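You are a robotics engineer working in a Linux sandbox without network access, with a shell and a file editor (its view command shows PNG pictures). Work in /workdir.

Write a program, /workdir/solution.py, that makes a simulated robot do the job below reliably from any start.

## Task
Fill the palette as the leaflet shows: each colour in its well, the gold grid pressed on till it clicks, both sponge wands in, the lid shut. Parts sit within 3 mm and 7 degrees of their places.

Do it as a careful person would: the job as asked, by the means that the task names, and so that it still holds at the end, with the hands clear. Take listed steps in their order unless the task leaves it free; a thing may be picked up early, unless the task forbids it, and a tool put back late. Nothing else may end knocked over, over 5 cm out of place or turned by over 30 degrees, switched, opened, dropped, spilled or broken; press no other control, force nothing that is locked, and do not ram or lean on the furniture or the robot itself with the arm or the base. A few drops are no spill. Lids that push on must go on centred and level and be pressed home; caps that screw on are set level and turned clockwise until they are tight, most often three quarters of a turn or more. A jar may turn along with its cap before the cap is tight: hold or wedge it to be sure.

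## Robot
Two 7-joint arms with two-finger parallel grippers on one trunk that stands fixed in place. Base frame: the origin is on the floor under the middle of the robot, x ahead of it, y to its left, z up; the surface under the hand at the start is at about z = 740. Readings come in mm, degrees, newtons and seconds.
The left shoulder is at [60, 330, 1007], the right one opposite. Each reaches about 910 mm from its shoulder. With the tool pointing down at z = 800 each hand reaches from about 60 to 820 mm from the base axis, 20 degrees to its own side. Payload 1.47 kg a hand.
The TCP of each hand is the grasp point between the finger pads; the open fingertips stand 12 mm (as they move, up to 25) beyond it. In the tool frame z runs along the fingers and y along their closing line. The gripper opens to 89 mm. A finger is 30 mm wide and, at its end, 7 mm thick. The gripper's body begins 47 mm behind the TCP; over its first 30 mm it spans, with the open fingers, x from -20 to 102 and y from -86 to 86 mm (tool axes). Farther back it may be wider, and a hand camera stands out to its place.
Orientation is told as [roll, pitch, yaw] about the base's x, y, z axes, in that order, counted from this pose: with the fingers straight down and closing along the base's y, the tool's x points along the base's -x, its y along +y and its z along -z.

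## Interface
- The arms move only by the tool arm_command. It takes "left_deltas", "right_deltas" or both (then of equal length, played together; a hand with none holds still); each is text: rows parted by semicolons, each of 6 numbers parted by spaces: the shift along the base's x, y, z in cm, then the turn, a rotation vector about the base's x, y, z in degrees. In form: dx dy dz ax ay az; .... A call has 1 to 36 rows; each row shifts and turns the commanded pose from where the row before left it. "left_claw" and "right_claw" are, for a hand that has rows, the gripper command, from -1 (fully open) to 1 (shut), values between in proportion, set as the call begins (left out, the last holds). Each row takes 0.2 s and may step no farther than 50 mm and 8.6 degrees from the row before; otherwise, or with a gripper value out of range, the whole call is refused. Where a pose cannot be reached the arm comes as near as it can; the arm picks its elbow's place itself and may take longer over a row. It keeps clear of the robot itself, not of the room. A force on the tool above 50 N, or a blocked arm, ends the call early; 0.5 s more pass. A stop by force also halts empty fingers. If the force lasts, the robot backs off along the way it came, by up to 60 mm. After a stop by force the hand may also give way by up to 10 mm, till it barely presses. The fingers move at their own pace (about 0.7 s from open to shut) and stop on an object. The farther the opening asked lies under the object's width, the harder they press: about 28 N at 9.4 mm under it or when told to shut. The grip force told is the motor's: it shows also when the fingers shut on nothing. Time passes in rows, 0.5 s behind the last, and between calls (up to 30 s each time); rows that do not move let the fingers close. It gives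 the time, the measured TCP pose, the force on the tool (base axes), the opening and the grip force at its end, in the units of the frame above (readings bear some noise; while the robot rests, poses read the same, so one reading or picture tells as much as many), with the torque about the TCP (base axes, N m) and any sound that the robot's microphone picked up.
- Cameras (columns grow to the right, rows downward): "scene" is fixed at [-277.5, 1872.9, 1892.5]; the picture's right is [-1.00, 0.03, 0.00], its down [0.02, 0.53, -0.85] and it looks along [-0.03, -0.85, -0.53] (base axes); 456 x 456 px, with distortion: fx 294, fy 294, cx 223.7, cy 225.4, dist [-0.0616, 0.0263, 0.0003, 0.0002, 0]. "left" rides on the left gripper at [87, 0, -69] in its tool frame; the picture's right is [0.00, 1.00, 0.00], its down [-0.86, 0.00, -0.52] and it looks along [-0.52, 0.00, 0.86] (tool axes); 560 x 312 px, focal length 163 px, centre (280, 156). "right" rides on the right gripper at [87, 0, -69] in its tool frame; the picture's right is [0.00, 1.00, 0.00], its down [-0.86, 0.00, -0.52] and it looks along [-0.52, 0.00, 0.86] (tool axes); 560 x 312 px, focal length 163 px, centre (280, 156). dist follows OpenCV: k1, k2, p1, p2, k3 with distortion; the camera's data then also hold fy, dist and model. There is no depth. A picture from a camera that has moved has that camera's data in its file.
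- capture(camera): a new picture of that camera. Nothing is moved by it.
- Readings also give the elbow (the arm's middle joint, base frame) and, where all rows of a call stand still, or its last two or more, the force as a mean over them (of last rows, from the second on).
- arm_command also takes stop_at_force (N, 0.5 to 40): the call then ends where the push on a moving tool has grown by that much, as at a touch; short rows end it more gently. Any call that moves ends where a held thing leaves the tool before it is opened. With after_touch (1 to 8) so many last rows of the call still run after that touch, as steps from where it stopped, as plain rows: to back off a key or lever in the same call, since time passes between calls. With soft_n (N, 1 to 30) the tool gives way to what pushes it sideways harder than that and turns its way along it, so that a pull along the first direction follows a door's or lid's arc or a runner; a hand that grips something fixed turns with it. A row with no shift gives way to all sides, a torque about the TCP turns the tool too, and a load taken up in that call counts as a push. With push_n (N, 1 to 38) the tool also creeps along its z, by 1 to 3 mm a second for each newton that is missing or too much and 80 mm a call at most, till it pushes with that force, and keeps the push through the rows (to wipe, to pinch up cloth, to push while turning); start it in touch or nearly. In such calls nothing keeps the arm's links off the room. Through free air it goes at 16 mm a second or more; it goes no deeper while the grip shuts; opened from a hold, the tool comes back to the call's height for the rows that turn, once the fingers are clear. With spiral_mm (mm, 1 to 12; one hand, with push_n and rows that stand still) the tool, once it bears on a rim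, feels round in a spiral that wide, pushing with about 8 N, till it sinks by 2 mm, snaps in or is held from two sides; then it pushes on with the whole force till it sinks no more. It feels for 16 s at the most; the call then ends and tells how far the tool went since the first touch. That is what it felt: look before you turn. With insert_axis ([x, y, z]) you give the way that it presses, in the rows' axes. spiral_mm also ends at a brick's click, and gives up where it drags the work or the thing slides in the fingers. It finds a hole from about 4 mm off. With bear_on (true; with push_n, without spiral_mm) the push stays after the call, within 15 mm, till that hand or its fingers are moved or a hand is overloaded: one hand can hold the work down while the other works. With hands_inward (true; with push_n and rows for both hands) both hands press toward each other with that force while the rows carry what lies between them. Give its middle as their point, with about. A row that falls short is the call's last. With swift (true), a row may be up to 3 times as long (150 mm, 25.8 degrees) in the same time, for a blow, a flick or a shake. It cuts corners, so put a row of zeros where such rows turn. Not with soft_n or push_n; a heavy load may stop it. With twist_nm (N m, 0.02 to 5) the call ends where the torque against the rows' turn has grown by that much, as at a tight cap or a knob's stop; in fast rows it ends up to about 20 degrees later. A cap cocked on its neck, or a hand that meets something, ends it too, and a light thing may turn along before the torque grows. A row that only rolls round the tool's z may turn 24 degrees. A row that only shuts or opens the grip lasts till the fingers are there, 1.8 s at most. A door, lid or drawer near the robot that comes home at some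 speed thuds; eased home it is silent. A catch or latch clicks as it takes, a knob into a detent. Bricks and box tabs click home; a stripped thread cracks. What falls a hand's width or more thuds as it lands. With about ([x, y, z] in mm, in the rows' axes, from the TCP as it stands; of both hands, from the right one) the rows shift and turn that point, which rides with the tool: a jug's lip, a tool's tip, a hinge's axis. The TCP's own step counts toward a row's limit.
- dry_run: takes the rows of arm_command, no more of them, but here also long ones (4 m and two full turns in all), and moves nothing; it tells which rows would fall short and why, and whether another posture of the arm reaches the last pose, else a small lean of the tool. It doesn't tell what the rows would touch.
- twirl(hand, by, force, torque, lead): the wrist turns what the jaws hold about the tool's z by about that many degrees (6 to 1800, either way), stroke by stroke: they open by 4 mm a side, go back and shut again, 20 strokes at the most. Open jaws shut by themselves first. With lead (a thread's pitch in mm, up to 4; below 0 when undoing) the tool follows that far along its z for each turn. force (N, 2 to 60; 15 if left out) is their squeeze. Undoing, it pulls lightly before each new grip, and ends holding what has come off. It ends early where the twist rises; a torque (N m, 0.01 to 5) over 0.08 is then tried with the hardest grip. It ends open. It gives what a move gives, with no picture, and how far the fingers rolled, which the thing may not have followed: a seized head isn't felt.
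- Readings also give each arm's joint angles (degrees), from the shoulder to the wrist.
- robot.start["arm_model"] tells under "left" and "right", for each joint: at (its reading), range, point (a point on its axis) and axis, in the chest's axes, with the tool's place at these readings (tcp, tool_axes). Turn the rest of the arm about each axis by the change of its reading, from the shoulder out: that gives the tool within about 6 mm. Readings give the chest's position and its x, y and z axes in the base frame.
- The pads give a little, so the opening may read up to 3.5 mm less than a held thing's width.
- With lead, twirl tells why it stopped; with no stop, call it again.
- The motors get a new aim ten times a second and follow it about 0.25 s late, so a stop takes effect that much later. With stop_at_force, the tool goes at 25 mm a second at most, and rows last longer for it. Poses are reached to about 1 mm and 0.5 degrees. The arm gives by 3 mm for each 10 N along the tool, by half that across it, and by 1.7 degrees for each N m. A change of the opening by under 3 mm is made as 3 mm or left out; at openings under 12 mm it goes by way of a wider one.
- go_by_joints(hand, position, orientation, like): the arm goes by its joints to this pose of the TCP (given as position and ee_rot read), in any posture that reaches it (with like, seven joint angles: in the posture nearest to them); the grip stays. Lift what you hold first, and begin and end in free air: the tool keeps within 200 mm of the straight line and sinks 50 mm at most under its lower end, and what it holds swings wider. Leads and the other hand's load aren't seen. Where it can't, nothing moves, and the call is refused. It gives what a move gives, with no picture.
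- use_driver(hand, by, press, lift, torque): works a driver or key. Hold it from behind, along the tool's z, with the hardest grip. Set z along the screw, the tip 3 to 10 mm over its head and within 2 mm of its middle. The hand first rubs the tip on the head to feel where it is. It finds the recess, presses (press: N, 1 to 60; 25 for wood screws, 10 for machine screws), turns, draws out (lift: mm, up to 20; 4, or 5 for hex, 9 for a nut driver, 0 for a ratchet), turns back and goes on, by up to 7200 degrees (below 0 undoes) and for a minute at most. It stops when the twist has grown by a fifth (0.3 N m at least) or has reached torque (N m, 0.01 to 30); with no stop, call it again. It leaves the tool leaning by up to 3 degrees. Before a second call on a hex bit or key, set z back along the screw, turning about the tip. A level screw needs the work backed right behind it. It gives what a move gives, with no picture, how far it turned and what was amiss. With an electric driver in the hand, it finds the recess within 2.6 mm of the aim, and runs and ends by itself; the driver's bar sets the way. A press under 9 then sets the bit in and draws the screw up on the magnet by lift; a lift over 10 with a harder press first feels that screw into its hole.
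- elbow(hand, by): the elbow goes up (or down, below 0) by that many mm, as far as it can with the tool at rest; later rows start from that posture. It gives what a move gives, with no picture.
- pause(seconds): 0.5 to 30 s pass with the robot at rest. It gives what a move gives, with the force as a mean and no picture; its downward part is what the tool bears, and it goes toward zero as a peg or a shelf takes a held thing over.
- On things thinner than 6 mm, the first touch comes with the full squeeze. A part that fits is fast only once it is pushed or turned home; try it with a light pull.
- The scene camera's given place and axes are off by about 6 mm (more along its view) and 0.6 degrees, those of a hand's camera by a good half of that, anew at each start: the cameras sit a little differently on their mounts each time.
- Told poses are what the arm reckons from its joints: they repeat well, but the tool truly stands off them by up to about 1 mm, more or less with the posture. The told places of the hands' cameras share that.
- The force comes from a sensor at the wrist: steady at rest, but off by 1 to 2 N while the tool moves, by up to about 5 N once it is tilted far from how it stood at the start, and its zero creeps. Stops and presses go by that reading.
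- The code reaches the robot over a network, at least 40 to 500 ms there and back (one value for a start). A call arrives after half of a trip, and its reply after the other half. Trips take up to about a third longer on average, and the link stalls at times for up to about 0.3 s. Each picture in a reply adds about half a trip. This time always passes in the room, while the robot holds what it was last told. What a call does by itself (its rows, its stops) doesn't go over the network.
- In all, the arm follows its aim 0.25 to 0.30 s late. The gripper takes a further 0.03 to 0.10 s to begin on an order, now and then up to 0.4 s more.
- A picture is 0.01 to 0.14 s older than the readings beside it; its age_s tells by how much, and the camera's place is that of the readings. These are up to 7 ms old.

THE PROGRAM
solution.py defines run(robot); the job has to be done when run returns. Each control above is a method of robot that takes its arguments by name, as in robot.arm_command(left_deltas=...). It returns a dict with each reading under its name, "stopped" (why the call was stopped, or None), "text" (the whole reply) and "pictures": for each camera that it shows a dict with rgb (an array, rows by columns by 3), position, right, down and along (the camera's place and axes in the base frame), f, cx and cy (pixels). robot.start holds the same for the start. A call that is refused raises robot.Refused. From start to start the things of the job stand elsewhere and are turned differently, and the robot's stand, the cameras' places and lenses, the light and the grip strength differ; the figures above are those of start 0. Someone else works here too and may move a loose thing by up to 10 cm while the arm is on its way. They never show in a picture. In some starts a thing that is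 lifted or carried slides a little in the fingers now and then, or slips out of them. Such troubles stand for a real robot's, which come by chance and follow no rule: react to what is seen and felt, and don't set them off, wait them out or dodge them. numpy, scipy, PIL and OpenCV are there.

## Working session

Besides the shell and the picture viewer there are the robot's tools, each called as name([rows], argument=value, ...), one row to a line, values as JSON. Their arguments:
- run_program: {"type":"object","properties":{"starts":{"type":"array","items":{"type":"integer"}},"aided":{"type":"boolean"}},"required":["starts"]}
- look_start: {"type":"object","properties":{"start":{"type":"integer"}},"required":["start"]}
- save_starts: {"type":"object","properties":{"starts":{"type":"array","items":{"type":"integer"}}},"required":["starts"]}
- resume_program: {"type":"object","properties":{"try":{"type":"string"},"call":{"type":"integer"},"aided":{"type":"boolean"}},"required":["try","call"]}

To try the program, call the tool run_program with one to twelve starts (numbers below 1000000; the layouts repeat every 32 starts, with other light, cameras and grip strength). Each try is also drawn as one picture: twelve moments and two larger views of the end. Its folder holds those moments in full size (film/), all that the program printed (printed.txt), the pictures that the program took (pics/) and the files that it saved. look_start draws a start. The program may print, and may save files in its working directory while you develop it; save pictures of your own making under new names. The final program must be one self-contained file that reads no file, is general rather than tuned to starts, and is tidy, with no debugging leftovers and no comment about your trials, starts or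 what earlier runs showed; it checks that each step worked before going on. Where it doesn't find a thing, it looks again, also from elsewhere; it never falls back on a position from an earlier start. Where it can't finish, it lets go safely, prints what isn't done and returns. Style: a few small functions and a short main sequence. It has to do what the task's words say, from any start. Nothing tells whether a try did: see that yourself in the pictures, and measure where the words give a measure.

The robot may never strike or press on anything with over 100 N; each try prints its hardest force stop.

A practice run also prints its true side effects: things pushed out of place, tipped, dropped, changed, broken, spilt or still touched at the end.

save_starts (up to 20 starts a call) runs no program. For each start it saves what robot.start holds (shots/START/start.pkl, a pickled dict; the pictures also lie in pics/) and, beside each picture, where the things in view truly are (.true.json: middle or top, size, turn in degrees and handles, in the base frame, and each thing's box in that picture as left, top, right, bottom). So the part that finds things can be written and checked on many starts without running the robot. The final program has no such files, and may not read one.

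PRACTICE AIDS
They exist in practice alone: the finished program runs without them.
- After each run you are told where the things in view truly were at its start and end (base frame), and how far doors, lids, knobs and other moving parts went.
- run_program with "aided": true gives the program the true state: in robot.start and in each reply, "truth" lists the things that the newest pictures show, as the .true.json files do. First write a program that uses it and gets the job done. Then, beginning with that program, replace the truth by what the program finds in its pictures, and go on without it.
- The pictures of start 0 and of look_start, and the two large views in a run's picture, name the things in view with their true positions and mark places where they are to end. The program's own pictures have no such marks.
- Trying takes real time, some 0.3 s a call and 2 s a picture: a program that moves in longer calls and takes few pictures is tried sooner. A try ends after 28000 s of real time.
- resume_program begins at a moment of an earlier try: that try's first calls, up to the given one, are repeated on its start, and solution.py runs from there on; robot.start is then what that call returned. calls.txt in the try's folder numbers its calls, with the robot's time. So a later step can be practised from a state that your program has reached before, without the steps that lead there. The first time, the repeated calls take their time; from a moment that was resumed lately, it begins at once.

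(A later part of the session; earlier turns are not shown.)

```bash
cd /workdir && cat src/p5_bench.py src/p6_steps.py
```

```text
FLOOR = [block(np.array([500, 0, TABLE, 0]), (-600, 600), (-900, 900), (-40, 0))]


class Bench:
    """What is known of the things on the bench, and the ways between them."""

    def __init__(self, hands, case):
        self.hands, self.case = hands, case
        self.active, self.wanted = None, None
        self.lid = LID_OPEN
        self.leaflet = np.array([*at(case, 208, 0, -12), case[3]])
        self.pans = [Pan(f"{colour} pan", (*well, 4, 0)) for colour, well in zip(COLOURS, WELLS)]
        self.grid = Grid("gold grid", (-0.6, 0, 9, 0))
        self.wands = [Wand("inner wand", (-70, 0, 2.5, 90), 8.3), Wand("outer wand", (-84.3, 0, 2.5, 90), 3.0)]
        self.parts = [*self.pans, self.grid, *self.wands]
        self.rest = []
        self.shunned = []
        hands["right"].arm.elbow_bound = case[1] - 270

    def tall_things(self, lid=None):
        """The lid, the leaflet, the row of bottles and the wall, as boxes."""
        hinge = np.array([*at(self.case, *HINGE), self.case[3]])
        return [block(hinge, (-LID_LENGTH - 3, 4), (-64, 64), (-2, 5), turn(0, self.lid if lid is None else lid, 0)),
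                block(self.leaflet, (-6, 100), (-330, 330), (0, 320), turn(0, 27, 0)),
                block(self.case, (-215, 115), (345, 560), (-12, 82)),
                block(self.case, (-400, 500), (-500, -415), (-12, 900))]

    def low_things(self, but=None):
        """The case in its nest, the wands' rest and the parts, as boxes."""
        spans = [((-109, 84), (-85, 85), (-12, -6)), ((-104, 72), (-70, 70), (-12, 0)), ((-95, -61), (-61, 61), (0, 8))]
        rest = [] if isinstance(but, Wand) and but.place is not None and but.place[2] > TABLE + 12 else self.rest
        return ([block(self.case, *span) for span in spans] + [block(wand, (-44, 44), (-18, 18), (-15, 3)) for wand in rest]
                + [block(part.place, *part.spans) for part in self.parts if part is not but and part.place is not None])

    def all_things(self):
        return FLOOR + self.tall_things() + self.low_things()

    def pose(self, x, y, height, yaw, lean=(0.0, 0.0)):
        """A pose given in the case's axes, at a height over the bench."""
        return make_pose([*at(self.case, x, y)[:2], TABLE + height], self.case[3] + yaw, lean)

    def detours(self, start, goal):
        """Ways from a pose to another, the shortest first: straight, round the case, over the lid."""
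        spots = [start[:3], goal[:3]] + [at(self.case, x, y) for x in (-130, -40, 120) for y in (-190, 0, 190)]
        ways = [[goal]]
        for height in (max(start[2], goal[2]), TABLE + 140, TABLE + 235):
            ends = [make_pose([*pose[:2], max(height, pose[2])], pose[3], pose[4:]) for pose in (start, goal)]
            ways.append([*ends, goal])
            for spot in spots:
                first, last = (make_pose([*spot[:2], height], pose[3], pose[4:]) for pose in (start, goal))
                ways += [[ends[0], *middle, ends[1], goal] for middle in ([first], [last], [first, last])]
        for side in (-170, 170):
            first, last = (pose + (0, self.case[1] + side - pose[1], 0, 0, 0, 0) for pose in (start, goal))
            ways += [[first, goal], [last, goal], [first, last, goal]]
        return sorted(ways, key=lambda way: sum(np.linalg.norm(step[:3]) + abs(step[3]) + 10 * step.any()
                                                for step in np.diff([start, *way], axis=0)))

    def way(self, hand, goal, opening=None):
        """The rows of a way to a pose that keeps clear of things and within the arm's reach, or None."""
        boxes, ends = self.all_things(), np.array([hand.aim, goal])
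        room, slack = hand.room(ends, boxes, opening) - 1.5, min(8.0, posture(hand.side, hand.aim)[1] - 2)
        ways = self.detours(hand.aim, goal)
        for margin, stride in ((12.0, 30.0 if hand.load else 45.0), (2.5, 15.0)):
            for way in ways:
                poses = along([hand.aim, *way], 15)
                needed = np.min(room + 0.2 * np.linalg.norm(poses[:, None, :3] - ends[:, :3], axis=-1), 1)
                if within_reach(hand.side, poses[1:], slack).all() and np.all(hand.room(poses, boxes, opening) > np.minimum(needed, margin)):
                    return along([hand.aim, *way], stride)
        return None

    def fly(self, hand, goal, opening=None):
        """Takes a hand to a pose, and minds its elbow on the way."""
        poses = self.way(hand, for_arm(hand.side, goal), opening)
        if poses is None:
            raise Trouble(f"no clear way for the {hand.side} hand")
        while len(poses):
            if hand.good_for(poses) < len(poses) and hand.room(hand.aim, self.all_things())[0] > 18:
                hand.swivel(poses)
            count = max(hand.good_for(poses), 3)
            hand.follow(poses[:count], opening, 48.0)
            poses = poses[count:]

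    def park(self, hand):
        spot = np.array([340, 480 if hand.side == "left" else self.case[1] - 260, TABLE + 280])
        self.fly(hand, make_pose(spot, middle_yaw(hand.side, spot) + (-100 if hand.side == "left" else 100)))

    def travel(self, hand, goal, opening=None):
        """Takes a hand to a pose, with the other one out of its way."""
        if hand is not self.active:
            self.park(self.hands["left" if hand.side == "right" else "right"])
            self.active = hand
        self.fly(hand, goal, opening)

    def sightings(self, part, view, height):
        """The places in a view that may be this part's, being no other part's."""
        taken = [other.place for other in self.parts if other is not part and other.place is not None
                 and type(other) is type(part)]
        return [place for place in part.seen_in(view, self.case, height)
                if all(np.linalg.norm(place[:2] - other[:2]) > 9 for other in taken)]

    def locate(self, part, views):
        """Sets a part's place, with its height, from the views that agree on it. Tells how many they are."""
        seen = [(view.eye, place) for view in views for place in self.sightings(part, view, part.found_at)]
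        groups = [[ray for ray in seen if np.linalg.norm(ray[1][:2] - place[:2]) < 22] for _, place in seen]
        group = max(groups, key=len, default=[])
        if group:
            across = [np.eye(3) - np.outer(*[unit(place[:3] - eye)] * 2) for eye, place in group]
            eye, nearest = min(group, key=lambda ray: np.linalg.norm(ray[1][:3] - ray[0]))
            height = np.linalg.solve(sum(across) + 0.005 * np.eye(3), 0.005 * nearest[:3]
                                     + sum(matrix @ ray[0] for matrix, ray in zip(across, group)))[2]
            height = next((level for level in (part.found_at, TABLE - part.spans[2][0]) if abs(level - height) < 3.5), height)
            part.place = np.array([*eye + (nearest[:3] - eye) * (height - eye[2]) / (nearest[2] - eye[2]), nearest[3]])
        return len(group)

    def note_pans(self, view):
        """Takes note of loose pans that a view shows somewhere new."""
        loose = {pan.name.split()[0]: pan for pan in self.pans if not pan.seated and pan.place is not None}
        for colour, place in find_pans(view, self.case, list(loose)).items():
            if all(np.linalg.norm(place[:2] - pan.place[:2]) > 12 for pan in loose.values()):
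                loose[colour].place = place

    def remeasure(self, views):
        """Follows the case, which has some play in its nest: by its own edges, or by the grid on it."""
        rise, edges, quality = (8, GRID_EDGES, GOLDNESS) if self.grid.seated else (0, CASE_EDGES, DARKNESS)
        place = fit_edges(views, self.case + (0, 0, rise, 0), edges, quality, 4.0)
        if place is not None:
            self.case = place - (0, 0, rise, 0)

    def workable(self, hand, part, place, grips, boxes):
        """The grips with which a hand can work at a place, the best first, each with its cost there."""
        poses = np.array([[grip.pose(hand.side, place, rise) for grip in grips] for rise in (0, HOVER)])
        blocks = hand_blocks(part.approach)
        span, slack = posture(hand.side, poses)
        room = np.min([gaps(row, blocks, boxes) for row in poses], 0)
        possible = within_reach(hand.side, poses).all(0) & (room > 2.5) & (gaps(poses[0], blocks, FLOOR) > 1)
        costs = 3 * np.maximum(10 - room, 0) + 0.5 * np.maximum(25 - slack.min(0), 0) + np.maximum(span.max(0) - 625, 0)
        for side, pose in self.shunned:
            costs += 80 * (side == hand.side) * (np.abs(poses[1] - pose).max(1) < 20)
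        options = [(cost + grip.cost, grip) for cost, grip, good in zip(costs, grips, possible) if good]
        return sorted(options, key=lambda option: option[0])

    def seat_grips(self, hand, part, grip):
        grips = [Grip(grip.anchor, twist) for twist in part.seat_twists]
        return [] if grip.tilt else self.workable(hand, part, part.goal(self.case), grips, self.tall_things(LID_OPEN))

    def hidden(self, part):
        """Whether a part lies so close behind the open lid that no good grip gets at it."""
        x, y, _ = in_local(self.case, part.place)
        if x < HINGE[0] or abs(y) > 110:
            return False
        boxes = self.tall_things(LID_OPEN) + self.low_things(part)
        return not any(cost < 32 for hand in self.hands.values()
                       for cost, _ in self.workable(hand, part, part.place, part.grips(), boxes))

    def picks(self, part, place):
        """Ways to take a part from a place, the best first, as (hand, grip, grip that seats it or None)."""
        options, boxes = [], self.tall_things() + self.low_things(part)
        for hand in self.hands.values():
            for cost, grip in self.workable(hand, part, place, part.grips(), boxes):
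                yaw = grip.pose(hand.side, place)[3]
                seats = [(more + abs(seat.pose(hand.side, part.goal(self.case))[3] - yaw) / 12, seat)
                         for more, seat in self.seat_grips(hand, part, grip)]
                more, seat = min(seats, key=lambda option: option[0], default=(90, None))
                options.append((cost + more + 12 * (hand is not self.active), hand, grip, seat))
        return [option[1:] for option in sorted(options, key=lambda option: option[0])]

    def free_spot(self, hand, part, grip):
        """A clear place on the bench where a hand can lay a part, and from where the part can be seated."""
        reach = part.spans[0][1] * 1.42 + 12
        spots = [np.array([*at(self.case, x, y)[:2], TABLE - part.spans[2][0], self.case[3]])
                 for x in np.arange(reach - 245, 41, 24) for y in range(-288, 289, 24)]
        boxes = self.tall_things() + self.low_things(part) + [block(wand, (-44, 44), (-18, 18), (-15, 3)) for wand in self.rest]
        room = gaps([make_pose(spot, spot[3]) for spot in spots], np.array([[-reach, reach, -reach, reach, -50, 0]]), boxes)
        middle = (hand.aim[:3] + at(self.case, -200)) / 2
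        grips = [Grip(grip.anchor, twist, grip.tilt) for twist in part.twists]
        for spot in sorted(itertools.compress(spots, room > 0), key=lambda spot: np.linalg.norm(spot[:3] - middle)):
            options = self.workable(hand, part, spot, grips, boxes)
            if options and any(seat and not pick.cost for _, pick, seat in self.picks(part, spot)[:3]):
                for _, put in sorted(options, key=lambda pair: pair[0] + abs(pair[1].pose(hand.side, spot)[3] - hand.aim[3]) / 12):
                    if self.way(hand, put.pose(hand.side, spot, HOVER)) is not None:
                        return spot, put
        raise Trouble(f"no free spot for the {part.name}")
OVER_CASE = (0, 0, 90, 0)
STOPS = ([("left", stop) for stop in ((-110, 190, 200, 20), (20, 170, 220, 180), (-90, 180, 150, 100), (-20, 170, 120, 10))]
         + [("right", stop) for stop in ((-90, -20, 210, -260), (40, -100, 220, -180), (-110, -60, 170, -100),
                                         (-20, -190, 200, -20), (-130, 0, 110, -10, (0, 15)), OVER_CASE)])


def find_case(robot, hands):
    views = [hand.view_of(robot.start) for hand in hands.values()]
    right = hands["right"]
    for change in ((0, 70, 0, -30, 0, 0), (80, 0, 0, 30, 0, 0), (-120, 0, 0, 20, 0, 0), (0, 0, -40, -50, 0, 0)):
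        case = spot_case(views)
        if case is not None:
            return case
        right.follow([right.aim + change])
        views.append(right.look())
    raise Trouble("the palette is not to be found")


def tour(bench, stops):
    """Yields the hand and its view at each of the stops that it can get to."""
    for side, stop in stops:
        hand = bench.hands[side]
        try:
            bench.travel(hand, bench.pose(*stop))
        except Trouble as trouble:
            print(trouble)
        else:
            yield hand, hand.look()


def survey(bench):
    """Looks the bench over from all sides, calibrates the cameras and finds the things."""
    visits = list(tour(bench, STOPS))
    views = [view for _, view in visits]
    for hand in bench.hands.values():
        own = [view for owner, view in visits if owner is hand]
        hand.mount = calibrate(own, [find_pans(view, bench.case) for view in own])
    case = spot_case(views)
    case = None if case is None else fit_edges(views[-6:], case, CASE_EDGES, DARKNESS)
    if case is None:
        raise Trouble("the palette can't be measured")
    bench.case, bench.leaflet = case, find_leaflet(views, case)
    for part in bench.parts:
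        bench.locate(part, views)
    bench.rest = [wand.place for wand in bench.wands if wand.place is not None]


def look_for(bench, part):
    """Looks for a lost part from one stop after another, the nearest first."""
    views, near = [], bench.active.aim
    stops = sorted(STOPS, key=lambda stop: np.linalg.norm((bench.pose(*stop[1]) - near)[:4]) + 400 * (stop[0] != bench.active.side))
    for _, view in tour(bench, stops):
        views.append(view)
        if bench.locate(part, views) > 1:
            break
    if part.place is None:
        raise Trouble(f"the {part.name} is not to be found")


def sight(bench, hand, part, place, distance):
    """Looks where a part is that should be within a distance of a place. None if it is not there."""
    view = hand.look()
    bench.note_pans(view)
    for seen in bench.sightings(part, view, place[2]):
        if part.off_by(seen, place)[0] < distance:
            return np.array([*seen[:3], place[3] + wrap(seen[3] - place[3], part.symmetry)])
    return None


def reach_down(hand, part, grip, place):
    """Lowers the open fingers round a part. For a flat part, they feel what it lies on and take their depth from that."""
    low = grip.pose(hand.side, place)
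    ground = low.copy()
    if not isinstance(part, Wand):
        ground[2] -= gaps(low, hand_blocks(part.approach), FLOOR)[0] - (place[2] - PAN_HEIGHT - TABLE)
    hand.follow([grip.pose(hand.side, place, CLEARANCE)], stride=12.0)
    if hand.touch(ground - (0, 0, 0 if isinstance(part, Wand) else 5, 0, 0, 0), 4.0):
        if hand.pose()[2] > ground[2] + 3:
            raise Trouble(f"the fingers can't get down to the {part.name}")
        low[2] += hand.pose()[2] - ground[2]
    hand.settle(low)


def take(bench, part):
    """Picks a part up. Gives the hand that holds it, and the grip that seats it (None if there is none)."""
    for hand, grip, seat in bench.picks(part, part.place):
        hover = grip.pose(hand.side, part.place, HOVER)
        if bench.way(hand, hover, part.approach) is not None:
            break
    else:
        raise Trouble(f"there is no way to grip the {part.name}")
    bench.shunned.append((hand.side, hover))
    bench.travel(hand, hover, part.approach)
    place = sight(bench, hand, part, part.place, 7.0)
    if place is None or part.off_by(place, part.place)[1] > 10:
        raise Trouble(f"the {part.name} is not where it was")
    reach_down(hand, part, grip, place)
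    if not part.fills(hand.grip(part.squeeze)):
        raise Trouble(f"the fingers missed the {part.name}")
    anchor = (place[:3] - hand.read("position")) @ hand.tool()
    anchor[1] = grip.anchor[1]
    hand.load, part.place = (part, grip._replace(anchor=anchor)), None
    hand.follow([grip.pose(hand.side, place, HOVER)], stride=12.0)
    bench.shunned.pop()
    return hand, seat and seat._replace(anchor=anchor)


def release(hand, grip, place):
    """Lets the held part go at a place and draws the hand back."""
    part, hand.load = hand.load[0], None
    hand.grip(part.release)
    part.place = place
    hand.follow([hand.aim + grip.pose(hand.side, place, HOVER) - grip.pose(hand.side, place)], stride=12.0)


def lay_aside(bench, hand):
    """Lays the held part on a clear spot of the bench, from where it can be taken anew."""
    spot, grip = bench.free_spot(hand, *hand.load)
    bench.fly(hand, grip.pose(hand.side, spot, HOVER))
    hand.touch(grip.pose(hand.side, spot, -3.0))
    if hand.pose()[2] > grip.pose(hand.side, spot)[2] + 6:
        bench.rest.append(spot + (0, 0, 7, 0))
        raise Trouble("a spot on the bench is not clear")
    release(hand, grip, spot)


def lower_home(bench, hand, part, grip):
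    """Lowers the held part into its home, and feels round for that if the part bears on something first."""
    goal = part.goal(bench.case)
    hand.settle(grip.pose(hand.side, goal, CLEARANCE))
    low = grip.pose(hand.side, goal)
    hand.touch(make_pose([*low[:2], bench.case[2] + part.lowest + tip_of(part.width)], low[3]))
    for feels_left in (3, 2, 1, 0):
        if hand.pose()[2] < low[2] + part.seat_play:
            return
        if feels_left:
            hand.play([hand.aim] * 3, push_n=6.0, spiral_mm=4.0)
    raise Trouble(f"the {part.name} does not go in")


def seat(bench, hand, grip):
    """Carries the held part to its home, lets it go there and checks how it sits."""
    part = hand.load[0]
    bench.fly(hand, grip.pose(hand.side, part.goal(bench.case), HOVER))
    hand.follow([grip.pose(hand.side, part.goal(bench.case), CLEARANCE)], stride=12.0)
    view = hand.look()
    anchor = part.seen_held(view, grip.anchor)
    if anchor is None or not part.fills(hand.opening()):
        raise Trouble(f"the {part.name} has moved in the fingers")
    if part is not bench.grid:
        bench.remeasure([view])
    grip = grip._replace(anchor=anchor)
    lower_home(bench, hand, part, grip)
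    release(hand, grip, part.goal(bench.case))
    hand.grip(part.approach)
    place = sight(bench, hand, part, part.place, 2.5)
    if place is None or part.off_by(place, part.place)[1] > 5:
        raise Trouble(f"the {part.name} does not sit right")
    part.place, part.seated = place, True


def press(bench, x, height, force):
    """Presses the right hand's shut fingertips on what stands so high on the case's middle line."""
    hand = bench.hands["right"]
    low = bench.pose(x, 0, height + tip_of(0), 0)
    bench.travel(hand, low + (0, 0, HOVER, 0, 0, 0), 0.0)
    hand.follow([low + (0, 0, 8, 0, 0, 0)], stride=12.0)
    hand.touch(low - (0, 0, 4, 0, 0, 0))
    hand.play([hand.aim] * 16, push_n=force)
    hand.draw_back(HOVER)


def fit_grid(bench):
    """Lays the grid over the pans and presses on its middle bars till it clicks."""
    put_in(bench, bench.grid)
    for x, force in ((-19, 30.0), (19, 34.0), (-19, 38.0)):
        press(bench, x, 21.0, force)
        if "snap" in bench.hands["right"].sounds:
            return
    bench.grid.seated = False
    raise Trouble("the gold grid does not click in")


def lid_pose(bench, angle, behind, depth):
    """The right hand's pose with the lid's edge so deep between its fingers, and its middle so far behind the edge."""
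    lean = turn(0, 0, bench.case[3]) @ (0, -20, 0)
    offset = turn(*lean) @ turn(0, 0, bench.case[3]) @ (behind, 0, tip_of(24) - depth)
    return for_arm("right", make_pose(lid_edge(bench.case, angle) + offset, bench.case[3] - 90, lean))


def astride(bench, angle, push=0, depth=12.0):
    """The pose astride the standing lid: clear of it (push 0), drawing it on (-1) or pushing it back (1)."""
    slant = 12 * np.tan(np.radians(max(angle - 70, 0)))
    return lid_pose(bench, angle, {0: -slant / 2, -1: -10, 1: 10 - slant}[push], depth)


def over_lid(bench):
    """Takes the right hand over the lid's edge and measures how far the lid stands open."""
    hand = bench.hands["right"]
    for _ in range(2):
        bench.travel(hand, astride(bench, bench.lid, 0, -30.0), 24.0)
        angle = lid_angle(hand.look(), bench.case)
        if angle is not None and abs(angle - bench.lid) < 3:
            return hand
        bench.lid = angle or LID_OPEN + LID_UPRIGHT - bench.lid
    raise Trouble("the lid is not where it should be")


def swing_lid(bench, angle):
    """Sets the open lid upright, to get at what lies behind it, or leans it back again."""
    if abs(bench.lid - angle) < 5:
        return
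    hand, push = over_lid(bench), np.sign(angle - bench.lid)
    end = min(angle, LID_OPEN - 1)
    poses = [astride(bench, bench.lid), *(astride(bench, step, push) for step in np.linspace(bench.lid, end, 5)),
             astride(bench, end), astride(bench, end, 0, -30.0)]
    hand.prepare(poses)
    bench.lid = end
    hand.follow(poses, stride=6.0)
    over_lid(bench)


def shut_lid(bench):
    """Draws the lid on till it tips, eases it down on the front finger and lets it click shut."""
    hand = bench.hands["right"]
    if bench.lid:
        over_lid(bench)
        drawing = [astride(bench, bench.lid), *(astride(bench, step, -1) for step in np.linspace(bench.lid, 75, 5)),
                   lid_pose(bench, 65, 10, 12), lid_pose(bench, 55, 10, 12)]
        easing = [lid_pose(bench, angle, 21, depth + 1.4)
                  for angle, depth in ((55, 12), (45, 12), (35, 12), (25, 11), (15, 9), (10, 7), (5, 5), (2, 3), (0, 0))]
        hand.prepare(drawing + easing)
        hand.follow(drawing, stride=8.0)
        hand.sounds, bench.lid = "", 0.0
        hand.follow(easing, 45.0, 5.0)
        hand.follow([easing[-1] - (8, 0, 0, 0, 0, 0)], stride=2.0)
        hand.follow([hand.aim + (0, 0, 50, 0, 0, 0)])
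    if "click" not in hand.sounds:
        press(bench, -80, 23.5, 12.0)
    if "click" not in hand.sounds:
        raise Trouble("the lid does not click shut")


def advance(bench, part):
    """Does the next thing that brings a part nearer to its home."""
    if part.place is None:
        look_for(bench, part)
        part.seated = part.at_home(bench.case)
        return
    hidden = [other for other in bench.parts if not other.seated and other.place is not None and bench.hidden(other)]
    swing_lid(bench, LID_UPRIGHT if hidden else LID_OPEN)
    bench.wanted = hidden[0] if hidden else part
    if bench.wanted is bench.grid:
        bench.remeasure([view for _, view in tour(bench, [("right", OVER_CASE)])])
    hand, grip = take(bench, bench.wanted)
    if hidden or grip is None:
        lay_aside(bench, hand)
    else:
        seat(bench, hand, grip)
    bench.wanted = None


def put_in(bench, part):
    for _ in range(10):
        if part.seated:
            return
        advance(bench, part)
    raise Trouble(f"the {part.name} does not get to its home")


def recover(bench):
    """After a trouble, gets the hand clear and empty. A part that it does not hold has to be looked for."""
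    hand, part = bench.active, bench.wanted
    if part is not None and not (hand.load and part.fills(hand.grip(part.squeeze))):
        hand.load, part.place = None, None
        hand.grip(max(hand.opening() + 4, part.release))
    hand.draw_back(np.clip(HOVER - hand.room(hand.aim, bench.all_things())[0], 1, HOVER))
    if hand.load:
        lay_aside(bench, hand)
    bench.wanted = None


def persist(bench, step, *arguments):
    """Does a step, and after a trouble recovers and tries it anew."""
    for attempt in range(7):
        try:
            if attempt:
                recover(bench)
            return step(bench, *arguments)
        except Trouble as trouble:
            print(trouble)
    raise Trouble("giving up")


def run(robot):
    hands = {side: Hand(robot, side) for side in SHOULDERS}
    bench = Bench(hands, find_case(robot, hands))
    survey(bench)
    for pan in bench.pans:
        persist(bench, put_in, pan)
    persist(bench, fit_grid)
    for wand in bench.wands:
        persist(bench, put_in, wand)
    persist(bench, shut_lid)
    bench.park(bench.active)
```

```bash
cd /workdir && cat tools/tr.sh tools/tru.py tools/rec.py tools/devsol.py tools/spy.py tools/exp.py tools/t18.py tools/dv.py tools/crop.py; ls runs/022_start8 | head -20
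```

```text
#!/bin/bash
# tr.sh run from to [width]
awk -v a=$2 -v b=$3 '$1 ~ /^[0-9]+$/ {n=$1} n>=a && n<=b {print}' /workdir/runs/$1/trace.txt | sed 's/ cpu .*//; s/| J.*//' | grep -v "^# > sight\|capture\|^# < [a-z_]* None *$" | cut -c1-${4:-170}
import sys; sys.path[:0]=['/workdir/tools']
from rec import load
L=load(f'/workdir/runs/{sys.argv[1]}/log.pkl'); last=None
for n,(k,a,r) in enumerate(L):
    for t in r.get('truth',[]):
        if t['name'].startswith(sys.argv[2]):
            d=(t['centre'],t.get('yaw'),t.get('tilt'),t.get('now'))
            if d!=last and (len(sys.argv)<4 or int(sys.argv[3])<=n<=int(sys.argv[4])): print(n,*[x for x in d if x is not None],end=' | ')
            last=d
print()
"""dev proxy: logs every call, pickles replies for offline replay; can replay the first calls of a log"""
import pickle,time,numpy as np
class Rec:
    def __init__(s,robot,name='log.pkl',replay=None,upto=0):
        s._r=robot; s.Refused=robot.Refused; s.f=open(name,'wb'); s.n=0; s.t=open('trace.txt','w')
        s.old=load(f'/workdir/runs/{replay}/log.pkl')[:upto+1] if replay else []
        s.start=s.old[0][2] if replay else robot.start; s.upto=upto; s.last=None
        pickle.dump(('start',{},s.start),s.f)
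    def __getattr__(s,k):
        def call(**a):
            if s.n<s.upto:
                k0,a0,r=s.old[s.n+1]
                assert k0==k,(s.n+1,k0,k)
            else: r=getattr(s._r,k)(**a)
            s.n+=1; s.last=r
            pickle.dump((k,a,r),s.f); s.f.flush()
            h=a.get('hand') or a.get('camera') or ('left' if 'left_deltas' in a else 'right')
            if h+'_position' in r:
                n=len(a.get(h+'_deltas','').split(';'))
                o=' '.join(f"{x.replace('stop_at_force','saf').split('_')[-1]}={round(y,2)}" for x,y in a.items() if isinstance(y,(int,float)))
                c=lambda v:str(v).replace(' ','')
                print(s.n,k[:3],h[0],n,o,r['clock'],c(r[h+'_position']),c(r[h+'_ee_rot']),'F'+c(r[h+'_contact_force']),'w',r[h+'_grip_width'],(r['stopped'] or '').replace('stopped in row','STOP')[:70],r.get('heard',''),'| J'+c([round(v) for v in r[h+'_joint angles']]),file=s.t,flush=True)
            else: print(s.n,k,h,r.get('text','')[:200].replace('\n',' '),file=s.t,flush=True)
            return r
        return call
def load(f):
    out=[]
    with open(f,'rb') as h:
        while True:
            try: out.append(pickle.load(h))
            except (EOFError,pickle.UnpicklingError): return out
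import sys,time; sys.path[:0]=['/workdir','/workdir/tools']
import core, numpy as np
from rec import Rec
import spy
def run(robot):
    robot=Rec(robot); spy.install(core,robot)
    core.run(robot)
"""dev: notes in trace.txt on entering the steps, and truth comparisons"""
import numpy as np,time,builtins
def install(core,robot):
    t=robot.t
    def note(*a): print('#',*a,file=t,flush=True)
    def pr(*a): builtins.print(f'[{robot.n}]',*a); note('PRINT',*a)
    core.print=pr
    def fmt(x):
        if isinstance(x,np.ndarray): return str(x.round(1).tolist())
        if isinstance(x,core.Grip): return f'G({fmt(x.anchor)},{x.twist},{x.tilt},{x.roll})'
        if isinstance(x,core.Part): return f'{x.name}@{fmt(x.place)}'
        if isinstance(x,core.Hand): return x.side
        if isinstance(x,(tuple,list)): return '('+','.join(map(fmt,x))+')'
        if isinstance(x,(core.Bench,core.View)): return '.'
        if isinstance(x,float): return f'{x:.2f}'
        return str(x)
    def wrapf(owner,name,extra=None):
        f=getattr(owner,name)
        def g(*a,**k):
            note('>',name,*map(fmt,a)); t0=time.process_time()
            r=f(*a,**k); note('<',name,fmt(r),extra(*a) if extra else '',f'cpu {time.process_time()-t0:.1f}'); return r
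        setattr(owner,name,g)
    for n in 'look_for sight take release lay_aside lower_home seat press over_lid shut_lid recover lid_angle'.split(): wrapf(core,n)
    wrapf(core,'survey',lambda b:fmt([b.case,b.leaflet,*b.parts]))
    wrapf(core.Bench,'remeasure',lambda b,*a:fmt(b.case))
    for c in(core.Pan,core.Grid,core.Wand): wrapf(c,'seen_held')
import sys,time; sys.path[:0]=['/workdir','/workdir/tools']
import core, numpy as np
from core import *
from rec import Rec
import spy
np.set_printoptions(precision=1,suppress=True)
class Go(BaseException): pass
def resume(robot,run,upto,fn):
    """replays the program's first calls, then hands the bench to fn"""
    robot=Rec(robot,replay=run,upto=upto); spy.install(core,robot); B=[]
    init=Bench.__init__
    def i2(s,*a): init(s,*a); B.append(s)
    Bench.__init__=i2
    play=Hand.play; look=Hand.look
    def guard(f):
        def g(s,*a,**k):
            if robot.n>=upto: Hand.play=play; Hand.look=look; raise Go
            return f(s,*a,**k)
        return g
    Hand.play=guard(play); Hand.look=guard(look)
    try: core.run(robot)
    except Go: fn(B[0],robot)
def tru(r,name): return [(t['centre'],t['yaw'],t.get('tilt')) for t in r.get('truth',[]) if t['name'].startswith(name)]
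import sys,re
for run in sys.argv[1:]:
    L=open(f'/workdir/runs/{run}/trace.txt').read().split('\n'); out=[]
    for i,l in enumerate(L):
        if l.startswith('# > lower_home'):
            anc=eval(l[l.index('G(')+2:l.index(']',l.index('G('))+1]); j=i+1; z=[]
            while not L[j].startswith('#'):
                m=re.search(r'\[([-\d.]+),\s?([-\d.]+),\s?([-\d.]+)\]',L[j])
                if 'saf' in L[j] or 'stop_at' in L[j] or 'mm=' in L[j]: z.append(float(m[3]))
                j+=1
            out.append(f"{l.split()[4][0]}:{l.split()[5][:3]} a{anc[2]} z{'/'.join(map(str,z))}")
    print(run,' '.join(out))
import sys,pickle,glob,os; sys.path[:0]=['/workdir','/workdir/tools']
import numpy as np,cv2
def build():
    s='\n\n'.join(open(f).read().rstrip('\n')+'\n' for f in sorted(glob.glob('/workdir/src/p*.py')))
    open('/workdir/core.py','w').write(s)
build()
from core import *
from truth import truth
def pkl_view(f,mount=np.zeros(6)):
    p=pickle.load(open(f,'rb')); v=View(p,p['tcp'],p['R'],p['w'],np.array(mount,float)); v.truth=p.get('truth'); return v
def start_views(s):
    d=pickle.load(open(f'/workdir/shots/{s}/start.pkl','rb'))
    return [View(d['pictures'][h],np.array(d[h+'_position']),Rotation.from_euler('xyz',d[h+'_ee_rot'],degrees=True).as_matrix()@DOWN,d[h+'_grip_width']) for h in('left','right')]
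def sheet(out,ims,cols,sc=1,labels=None):
    h=max(i.shape[0] for i in ims);w=max(i.shape[1] for i in ims);o=[]
    for k,i in enumerate(ims):
        i=np.clip(i,0,255).astype(np.uint8)
        if i.ndim==2:i=np.dstack([i]*3)
        b=np.zeros((h,w,3),np.uint8);b[:i.shape[0],:i.shape[1]]=i
        b=cv2.resize(b,None,fx=sc,fy=sc,interpolation=cv2.INTER_CUBIC if sc>=1 else cv2.INTER_AREA)
        if labels: cv2.putText(b,str(labels[k]),(3,14),0,.5,(255,255,0),1)
        o.append(b)
    while len(o)%cols:o.append(o[0]*0)
    cv2.imwrite(out,np.vstack([np.hstack(o[i:i+cols]) for i in range(0,len(o),cols)])[...,::-1])
def case_true(s):
    for t in truth(s%32):
        c=t['centre']
        if t['name']=='palette case': return np.array([c[0]+13.5,c[1]])
    for t in truth(s%32):
        c=t['centre']
        if t['name']=='palette lid': return np.array([c[0]-109+13.5,c[1]])
        if t['name']=='balm stick': return np.array([c[0]+176+13.5,c[1]-370])
from rec import load
ORDER='cream yellow orange pink red brown green blue purple'.split()
TOURLOGS=[f'/workdir/runs/014_start{s}/log.pkl' for s in(4,7,15,17,25,26,29)]+[f'/workdir/runs/016_start{s}/log.pkl' for s in(0,8,11,21,28,47)]
def view_of(r,h,mount=np.zeros(6)):
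    v=View(r['pictures'][h],np.array(r[h+'_position']),Rotation.from_euler('xyz',r[h+'_ee_rot'],degrees=True).as_matrix()@DOWN,r[h+'_grip_width'],mount); v.side=h; v.truth=r.get('truth'); return v
def views_in(L,only=None):
    V=[]
    for n,(k,a,r) in enumerate(L):
        if 'right_position' in r: last=r
        if k=='capture' and (only is None or n in only): V.append(view_of({**last,**r},a['camera'])); V[-1].call=n
    return V
def tour(f):
    L=load(f); V=views_in(L)
    T={}
    for k,a,r in L:
        for t in r.get('truth',[]):
            n=t['name'].split()[0] if 'pan' in t['name'] else t['name']
            if n=='sponge wand':
                n='wand0' if 'wand0' not in T or np.allclose(T['wand0']['centre'],t['centre'],atol=3) else 'wand1'
            T.setdefault(n,t)
    return V,T,L[0][2]
from dv import *
# crop.py run x y z half calls...
L=load(f'/workdir/runs/{sys.argv[1]}/log.pkl'); P=np.array(list(map(float,sys.argv[2:5]))); h=int(sys.argv[5]); C=list(map(int,sys.argv[6:]))
ims=[];lab=[]
for v in views_in(L):
    if C[0]<=v.call<=C[1] if len(C)==2 else v.call in C:
        c=v.project(P).astype(int)
        if 0<c[0]<560 and 0<c[1]<312:
            im=np.pad(v.rgb,((h,h),(h,h),(0,0)))[c[1]:c[1]+2*h,c[0]:c[0]+2*h]; ims.append(im*150/v.bench_colour().mean());lab.append(v.call)
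sheet('/workdir/view/a.png',ims,min(len(ims),5),110/h,lab)
calls.txt
film
film.png
log.pkl
pics
printed.txt
solution.py
trace.txt
```

```bash
cd /workdir && for r in 2 22 4 8; do echo == $r; cat runs/022_start$r/printed.txt | cut -c1-220 | head -40; done
```

```text
== 2
[49] the yellow pan is not where it was
[249] the left hand was stopped in row 7 (left hand): the held thing left the tool
== 22
[58] the right hand was stopped in row 5 (right hand): the held thing left the tool
== 4
[142] the right hand was stopped in row 18 (right hand): the held thing left the tool
[220] the blue pan has moved in the fingers
== 8
[107] the right hand was stopped in row 7 (right hand): the held thing left the tool
[220] the right hand was stopped in row 3 (right hand): the held thing left the tool
[279] the right hand was stopped in row 4 (right hand): the held thing left the tool
```

```bash
cd /workdir && tools/tr.sh 022_start8 98 125 200; python tools/tru.py 022_start8 "orange" 90 140;  python tools/t18.py 022_start8 022_start2 022_start4 022_start22
```

```text
# < sight [500.1, -217.2, 748.0, 8.6] 
99 arm r 3  194.7 [500.7,-217.4,782.6] [-0.2,0.0,-81.4] F[-0.1,-0.1,0.1] w 43.9   
100 arm r 16 saf=4.0 198.4 [500.4,-216.8,763.5] [-0.1,0.0,-81.4] F[-0.2,-0.2,0.2] w 43.9 STOP 15 (right hand): the force on the tool changed by as much as was   
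101 arm r 1  199.3 [500.7,-216.7,763.4] [-0.1,0.0,-81.4] F[-0.8,-0.3,2.7] w 43.9   
102 arm r 2  200.4 [500.1,-217.8,766.5] [-0.2,0.0,-81.4] F[-0.2,0.1,0.0] w 43.9   
103 arm r 2  201.5 [500.4,-216.8,766.4] [-0.1,0.0,-81.4] F[-0.2,-0.1,-0.2] w 43.9   
104 arm r 2  202.6 [499.7,-217.4,767.7] [0.5,0.3,-81.4] F[-0.1,-0.1,0.0] w 43.9   
105 arm r 3 claw=0.55 204.3 [499.8,-217.4,767.7] [0.5,0.3,-81.4] F[-0.1,-0.1,0.0] w 28.1   
106 arm r 4  205.9 [499.6,-217.3,801.6] [-0.2,0.0,-81.4] F[-0.2,-0.1,-0.3] w 28.1   
# < take (right,G([0.1, 0.0, 19.7],0,0.0,0.0)) 
# > seat . right G([0.1, 0.0, 19.7],0,0.0,0.0)
107 arm r 12  207.8 [542.0,-155.1,806.0] [-0.2,0.1,-34.8] F[-0.4,-0.3,0.2] w 19.9 STOP 7 (right hand): the held thing left the tool; the commanded pose   
# PRINT the right hand was stopped in row 7 (right hand): the held thing left the tool
# > recover .
108 arm r 3 claw=0.55 209.1 [542.1,-155.3,806.0] [-0.1,0.0,-34.9] F[-0.3,-0.3,-0.1] w 19.9   
109 arm r 3 claw=0.28 210.6 [542.1,-155.3,806.0] [-0.1,0.0,-34.9] F[-0.2,-0.2,0.0] w 31.9   
110 arm r 2  211.7 [542.0,-155.3,811.2] [-0.1,0.0,-34.9] F[-0.1,-0.1,-0.2] w 31.9   
# > look_for . orange pan@None
111 arm r 6  213.7 [534.5,-69.5,830.0] [-0.1,0.0,0.1] F[-0.1,-0.2,0.0] w 31.9   
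113 arm r 5  215.7 [404.3,-69.5,849.8] [-2.8,14.8,-10.6] F[0.6,-0.3,0.0] w 31.9   
115 arm r 15  219.8 [424.8,-129.7,910.0] [0.1,0.1,-100.0] F[0.3,-0.2,-0.2] w 31.9   
# > take . orange pan@[527.6, -175.7, 748.0, 38.6]
117 arm r 23 claw=0.01 225.7 [525.9,-171.6,804.3] [0.0,15.3,101.6] F[-0.2,0.3,-0.1] w 43.9   
# < sight [527.4, -175.1, 748.0, 39.0] 
119 arm r 3  227.5 [526.5,-175.9,785.5] [-0.1,14.8,102.1] F[0.0,0.3,0.0] w 43.9   
120 arm r 16 saf=4.0 231.3 [528.1,-177.9,766.3] [0.0,14.8,102.1] F[-0.5,0.1,1.0] w 43.9 STOP 16 (right hand): the force on the tool changed by as much as was   
121 arm r 1  232.2 [528.1,-177.8,766.2] [-0.1,14.8,102.2] F[-0.5,-0.2,2.5] w 43.9   
122 arm r 2  233.3 [528.4,-179.2,769.7] [0.0,15.2,102.1] F[0.0,-0.2,-0.2] w 43.9   
123 arm r 3 claw=0.55 235.1 [528.4,-179.2,770.3] [0.0,15.3,102.2] F[-0.1,0.6,2.4] w 28.3   
124 arm r 4  236.6 [525.8,-170.4,804.1] [0.0,15.3,102.2] F[0.0,0.3,-0.2] w 28.3   
# < take (right,None) 
# > lay_aside . right
125 arm r 17  240.9 [389.3,-118.1,804.5] [-0.2,15.1,179.7] F[-0.6,0.0,-0.2] w 28.3   
105 [500.0, -217.0, 744.0] -171.0 0 | 106 [500.0, -217.0, 778.0] -171.0 1 | 107 [528.0, -175.0, 744.0] -141.0 0 | 123 [527.0, -173.0, 744.0] -165.0 0 | 124 [524.0, -164.0, 778.0] -165.0 0 | 125 [384.0, -118.0, 778.0] -87.0 0 | 126 [394.0, -117.0, 744.0] -88.0 0 | 139 [394.0, -117.0, 779.0] -87.0 1 | 140 [574.0, -107.0, 786.0] -90.0 1 | 
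022_start8 r:cre a18.9 z776.3 r:yel a19.5 z776.4 r:ora a18.5 z776.2 r:pin a18.7 z777.6 r:red a18.2 z776.2 r:bro a18.5 z776.2 r:gre a18.3 z776.2 r:blu a19.8 z776.3 l:pur a18.5 z776.2 r:gol a19.3 z786.9/780.1 r:inn a21.1 z785.4 r:out a21.9 z779.8
022_start2 r:cre a19.3 z778.0 r:yel a20.2 z778.1 r:ora a19.3 z777.4 r:pin a20.3 z778.1 r:red a19.4 z777.1 r:bro a19.1 z777.2 r:gre a19.3 z777.5 r:blu a20.1 z778.5 r:pur a20.9 z778.8 r:gol a19.7 z786.7/781.2 r:inn a21.5 z785.5 r:out a20.9 z779.9
022_start4 r:cre a19.2 z776.1 r:yel a19.4 z776.2 r:ora a19.3 z776.0 r:pin a18.6 z776.0 r:red a19.8 z776.1 r:bro a19.1 z776.2 r:gre a19.2 z776.3 r:blu a18.8 z776.3 r:pur a18.1 z776.9 l:gol a19.4 z780.3 r:inn a21.6 z785.4 r:out a21.3 z780.6
022_start22 r:cre a19.7 z776.6 r:yel a19.7 z776.5 r:ora a19.7 z776.7 r:pin a18.7 z776.5 r:red a18.9 z776.7 r:bro a19.8 z777.3 r:gre a18.9 z776.6 r:blu a18.6 z776.6 l:pur a18.9 z776.5 r:gol a18.5 z785.2/780.2 r:inn a21.3 z785.1 r:out a20.8 z780.0
```

```bash
cd /workdir && tools/tr.sh 022_start8 217 228 170; python tools/tru.py 022_start8 "green col" 200 240; python tools/tru.py 022_start8 "blue col" 200 260; echo; tools/tr.sh 022_start8 276 286 170; python tools/tru.py 022_start8 "gold" 260 320; python tools/tru.py 022_start8 "purple" 260 320; echo; tools/tr.sh 022_start4 139 146;  python tools/tru.py 022_start4 "red col" 130 160; python tools/tru.py 022_start4 "brown col" 130 160; echo; tools/tr.sh 022_start4 215 226;  python tools/tru.py 022_start4 "blue col" 200 240
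```

```text
217 arm r 2  383.4 [554.5,-283.5,766.6] [-0.2,0.1,-47.5] F[-0.2,0.2,-0.1] w 43.9   
218 arm r 3 claw=0.55 384.9 [554.5,-283.6,766.5] [-0.2,0.0,-47.5] F[-0.2,0.1,-0.1] w 28.1   
219 arm r 4  386.4 [553.4,-283.3,800.9] [-0.2,0.1,-47.5] F[-0.4,0.2,-0.1] w 28.1   
# < take (right,G([0.7, 0.0, 18.5],0,0.0,0.0)) 
# > seat . right G([0.7, 0.0, 18.5],0,0.0,0.0)
220 arm r 10  387.7 [536.5,-206.2,803.6] [0.0,-0.4,-33.1] F[-0.2,-0.3,0.0] w 19.9 STOP 3 (right hand): the held thing left the tool; the commanded pose   
# PRINT the right hand was stopped in row 3 (right hand): the held thing left the tool
# > recover .
221 arm r 3 claw=0.55 389.1 [536.3,-205.7,803.7] [0.1,-0.3,-33.0] F[-0.3,-0.1,-0.1] w 19.9   
222 arm r 3 claw=0.28 390.6 [536.3,-205.7,803.7] [0.1,-0.3,-33.0] F[-0.3,-0.1,-0.1] w 31.9   
223 arm r 2  391.7 [536.3,-205.5,804.7] [0.1,-0.3,-33.0] F[-0.3,-0.1,-0.1] w 31.9   
# > look_for . green pan@None
224 arm r 6  393.6 [534.6,-69.7,829.5] [-0.1,-0.2,-0.3] F[-0.4,-0.1,0.0] w 31.9   
226 arm r 6  395.9 [514.1,-259.9,939.7] [-0.2,0.1,-20.0] F[-0.3,0.2,-0.2] w 31.9   
# > take . green pan@[549.0, -262.5, 748.0, -43.2]
228 arm r 5 claw=0.01 398.1 [548.9,-262.8,801.0] [0.1,0.1,-43.4] F[-0.3,0.1,0.0] w 43.9   
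218 [555.0, -283.0, 744.0] 43.0 0 | 219 [554.0, -283.0, 779.0] 43.0 0 | 220 [550.0, -262.0, 744.0] 47.0 0 | 236 [550.0, -264.0, 744.0] 47.0 0 | 237 [550.0, -262.0, 780.0] 47.0 0 | 238 [499.0, -31.0, 786.0] 90.0 0 | 239 [499.0, -31.0, 767.0] 90.0 0 | 
258 [339.0, 24.0, 778.0] 102.0 0 | 259 [498.0, -69.0, 786.0] 90.0 0 | 260 [498.0, -68.0, 768.0] 90.0 0 | 

276 arm r 2  470.4 [358.2,244.8,768.7] [0.2,14.9,-85.4] F[-0.1,-0.4,-0.1] w 43.9   
277 arm r 2  471.5 [359.4,244.9,769.9] [-0.3,15.1,-85.6] F[0.0,-0.3,-0.1] w 43.9   
278 arm r 3 claw=0.55 473.8 [359.2,245.1,770.4] [-0.3,15.1,-85.6] F[-0.2,-0.4,0.2] w 28.3   
279 arm r 4  475.3 [359.2,235.6,804.2] [-0.1,15.3,-85.6] F[-0.1,-0.2,0.3] w 19.6 STOP 4 (right hand): the held thing left the tool; the commanded pose   
# PRINT the right hand was stopped in row 4 (right hand): the held thing left the tool
# > recover .
280 arm r 3 claw=0.55 476.6 [359.1,235.6,804.1] [-0.1,15.3,-85.6] F[0.0,-0.4,-0.1] w 19.6   
281 arm r 3 claw=0.28 478.1 [359.1,235.6,804.0] [-0.1,15.3,-85.6] F[0.0,-0.4,0.0] w 31.6   
282 arm r 3  479.4 [358.9,230.8,820.4] [-0.1,15.3,-85.5] F[-0.3,-0.4,-0.2] w 31.6   
# > look_for . purple pan@None
283 arm r 13  482.8 [408.1,-69.2,850.8] [-2.8,14.7,-10.5] F[0.2,0.0,-0.2] w 31.6   
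285 arm r 5  484.8 [537.1,-69.8,830.4] [0.1,0.1,-0.1] F[0.1,0.0,0.2] w 31.6   

278 [359.0, 242.0, 744.0] 6.0 0 | 279 [360.0, 233.0, 744.0] 3.0 0 | 311 [359.0, 234.0, 779.0] 3.0 0 | 312 [497.0, -109.0, 786.0] -90.0 0 | 313 [497.0, -108.0, 767.0] -90.0 0 | 316 [498.0, -107.0, 767.0] -90.0 0 | 317 [498.0, -106.0, 768.0] -90.0 0 | 318 [498.0, -106.0, 754.0] -90.0 0 | 319 [498.0, -107.0, 752.0] -90.0 0 | 

139 arm r 2  235.4 [717.9,-352.6,767.0] [0.1,0.0,-82.9] F[0.1,-0.2,-0.1] w 43.7   
140 arm r 3 claw=0.55 237.1 [717.9,-352.6,766.9] [0.1,0.0,-82.9] F[0.1,0.0,-0.2] w 28.1   
141 arm r 4  238.5 [717.8,-352.4,801.6] [0.1,0.0,-82.4] F[0.0,-0.1,-0.2] w 28.1   
# < take (right,G([-0.5, 0.0, 18.9],0,0.0,0.0)) 
# > seat . right G([-0.5, 0.0, 18.9],0,0.0,0.0)
142 arm r 20  242.7 [583.1,-127.1,808.4] [-0.2,0.2,-3.3] F[0.0,0.0,-0.4] w 19.1 STOP 18 (right hand): the held thing left the tool; the commanded pose  
# PRINT the right hand was stopped in row 18 (right hand): the held thing left the tool
# > recover .
143 arm r 3 claw=0.55 243.9 [583.1,-127.0,808.3] [-0.2,0.1,-3.4] F[0.0,0.0,0.0] w 19.1   
144 arm r 3 claw=0.28 245.4 [583.1,-127.0,808.3] [-0.2,0.1,-3.4] F[0.1,0.0,-0.1] w 32.0   
145 arm r 2  246.4 [582.6,-126.9,815.1] [-0.2,0.1,-3.4] F[0.2,0.1,0.0] w 32.0   
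# > look_for . red pan@None
146 arm r 2  247.5 [584.8,-118.7,829.8] [-0.2,0.1,0.3] F[0.3,0.2,-0.4] w 32.0   
140 [718.0, -353.0, 744.0] 97.0 0 | 141 [718.0, -353.0, 779.0] 98.0 0 | 142 [578.0, -157.0, 755.0] 150.0 0 | 157 [578.0, -157.0, 755.0] 149.0 0 | 158 [576.0, -157.0, 789.0] 149.0 1 | 159 [585.0, -119.0, 786.0] -180.0 0 | 160 [585.0, -119.0, 767.0] -180.0 0 | 


215 arm r 2  342.7 [442.1,-127.5,766.6] [0.0,0.1,6.1] F[0.0,-0.3,-0.4] w 44.1   
216 arm r 3 claw=0.55 344.3 [442.1,-127.5,766.5] [0.0,0.1,6.1] F[0.1,-0.1,-0.2] w 28.5   
217 arm r 4  345.8 [442.1,-127.6,801.7] [0.0,0.0,6.2] F[0.2,-0.2,-0.5] w 28.5   
# < take (right,G([0.0, 0.0, 18.5],0,0.0,0.0)) 
# > seat . right G([0.0, 0.0, 18.5],0,0.0,0.0)
218 arm r 5  347.4 [547.8,-120.0,808.3] [0.1,0.0,0.7] F[0.1,-0.2,-0.3] w 28.5   
219 arm r 3  348.7 [546.8,-119.9,789.0] [0.2,0.0,0.7] F[0.1,-0.2,-0.3] w 28.5   
# > seen_held blue pan@None . [0.0, 0.0, 18.5]
# PRINT the blue pan has moved in the fingers
# > recover .
221 arm r 3 claw=0.55 350.1 [546.9,-120.0,789.1] [0.1,0.0,0.7] F[0.1,-0.1,-0.4] w 28.1   
222 arm r 4  351.5 [546.9,-119.6,815.4] [0.1,-0.1,0.2] F[0.0,-0.2,-0.4] w 28.1   
# > lay_aside . right
223 arm r 5  353.3 [444.7,-121.1,800.1] [0.1,-0.1,0.2] F[0.1,-0.2,-0.4] w 28.1   
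224 arm r 25 saf=3.0 358.9 [444.0,-120.6,766.4] [0.1,-0.1,0.2] F[0.3,-0.3,0.0] w 28.1 STOP 25 (right hand): the force on the tool changed by as much as was   
225 arm r 1  359.7 [444.0,-120.5,766.4] [0.1,-0.1,0.2] F[-0.5,-0.6,2.5] w 28.1   
# > release right G([0.0, 0.0, 18.5],0,0,0.0) [444.0, -120.8, 748.0, 0.5]
226 arm r 3 claw=0.28 361.4 [444.0,-120.8,765.3] [0.1,-0.1,0.2] F[0.1,0.0,-0.2] w 32.0   
216 [448.0, -127.0, 744.0] -83.0 0 | 217 [448.0, -128.0, 779.0] -83.0 0 | 218 [553.0, -120.0, 786.0] -89.0 0 | 219 [553.0, -120.0, 767.0] -89.0 0 | 222 [553.0, -120.0, 793.0] -89.0 0 | 223 [451.0, -122.0, 778.0] -89.0 0 | 224 [450.0, -121.0, 744.0] -89.0 0 | 234 [450.0, -122.0, 744.0] -89.0 0 | 235 [450.0, -121.0, 779.0] -89.0 1 | 236 [548.0, -121.0, 786.0] -90.0 0 | 237 [548.0, -120.0, 767.0] -90.0 0 | 239 [548.0, -121.0, 767.0] -90.0 1 | 240 [549.0, -121.0, 767.0] -90.0 0 | 
```

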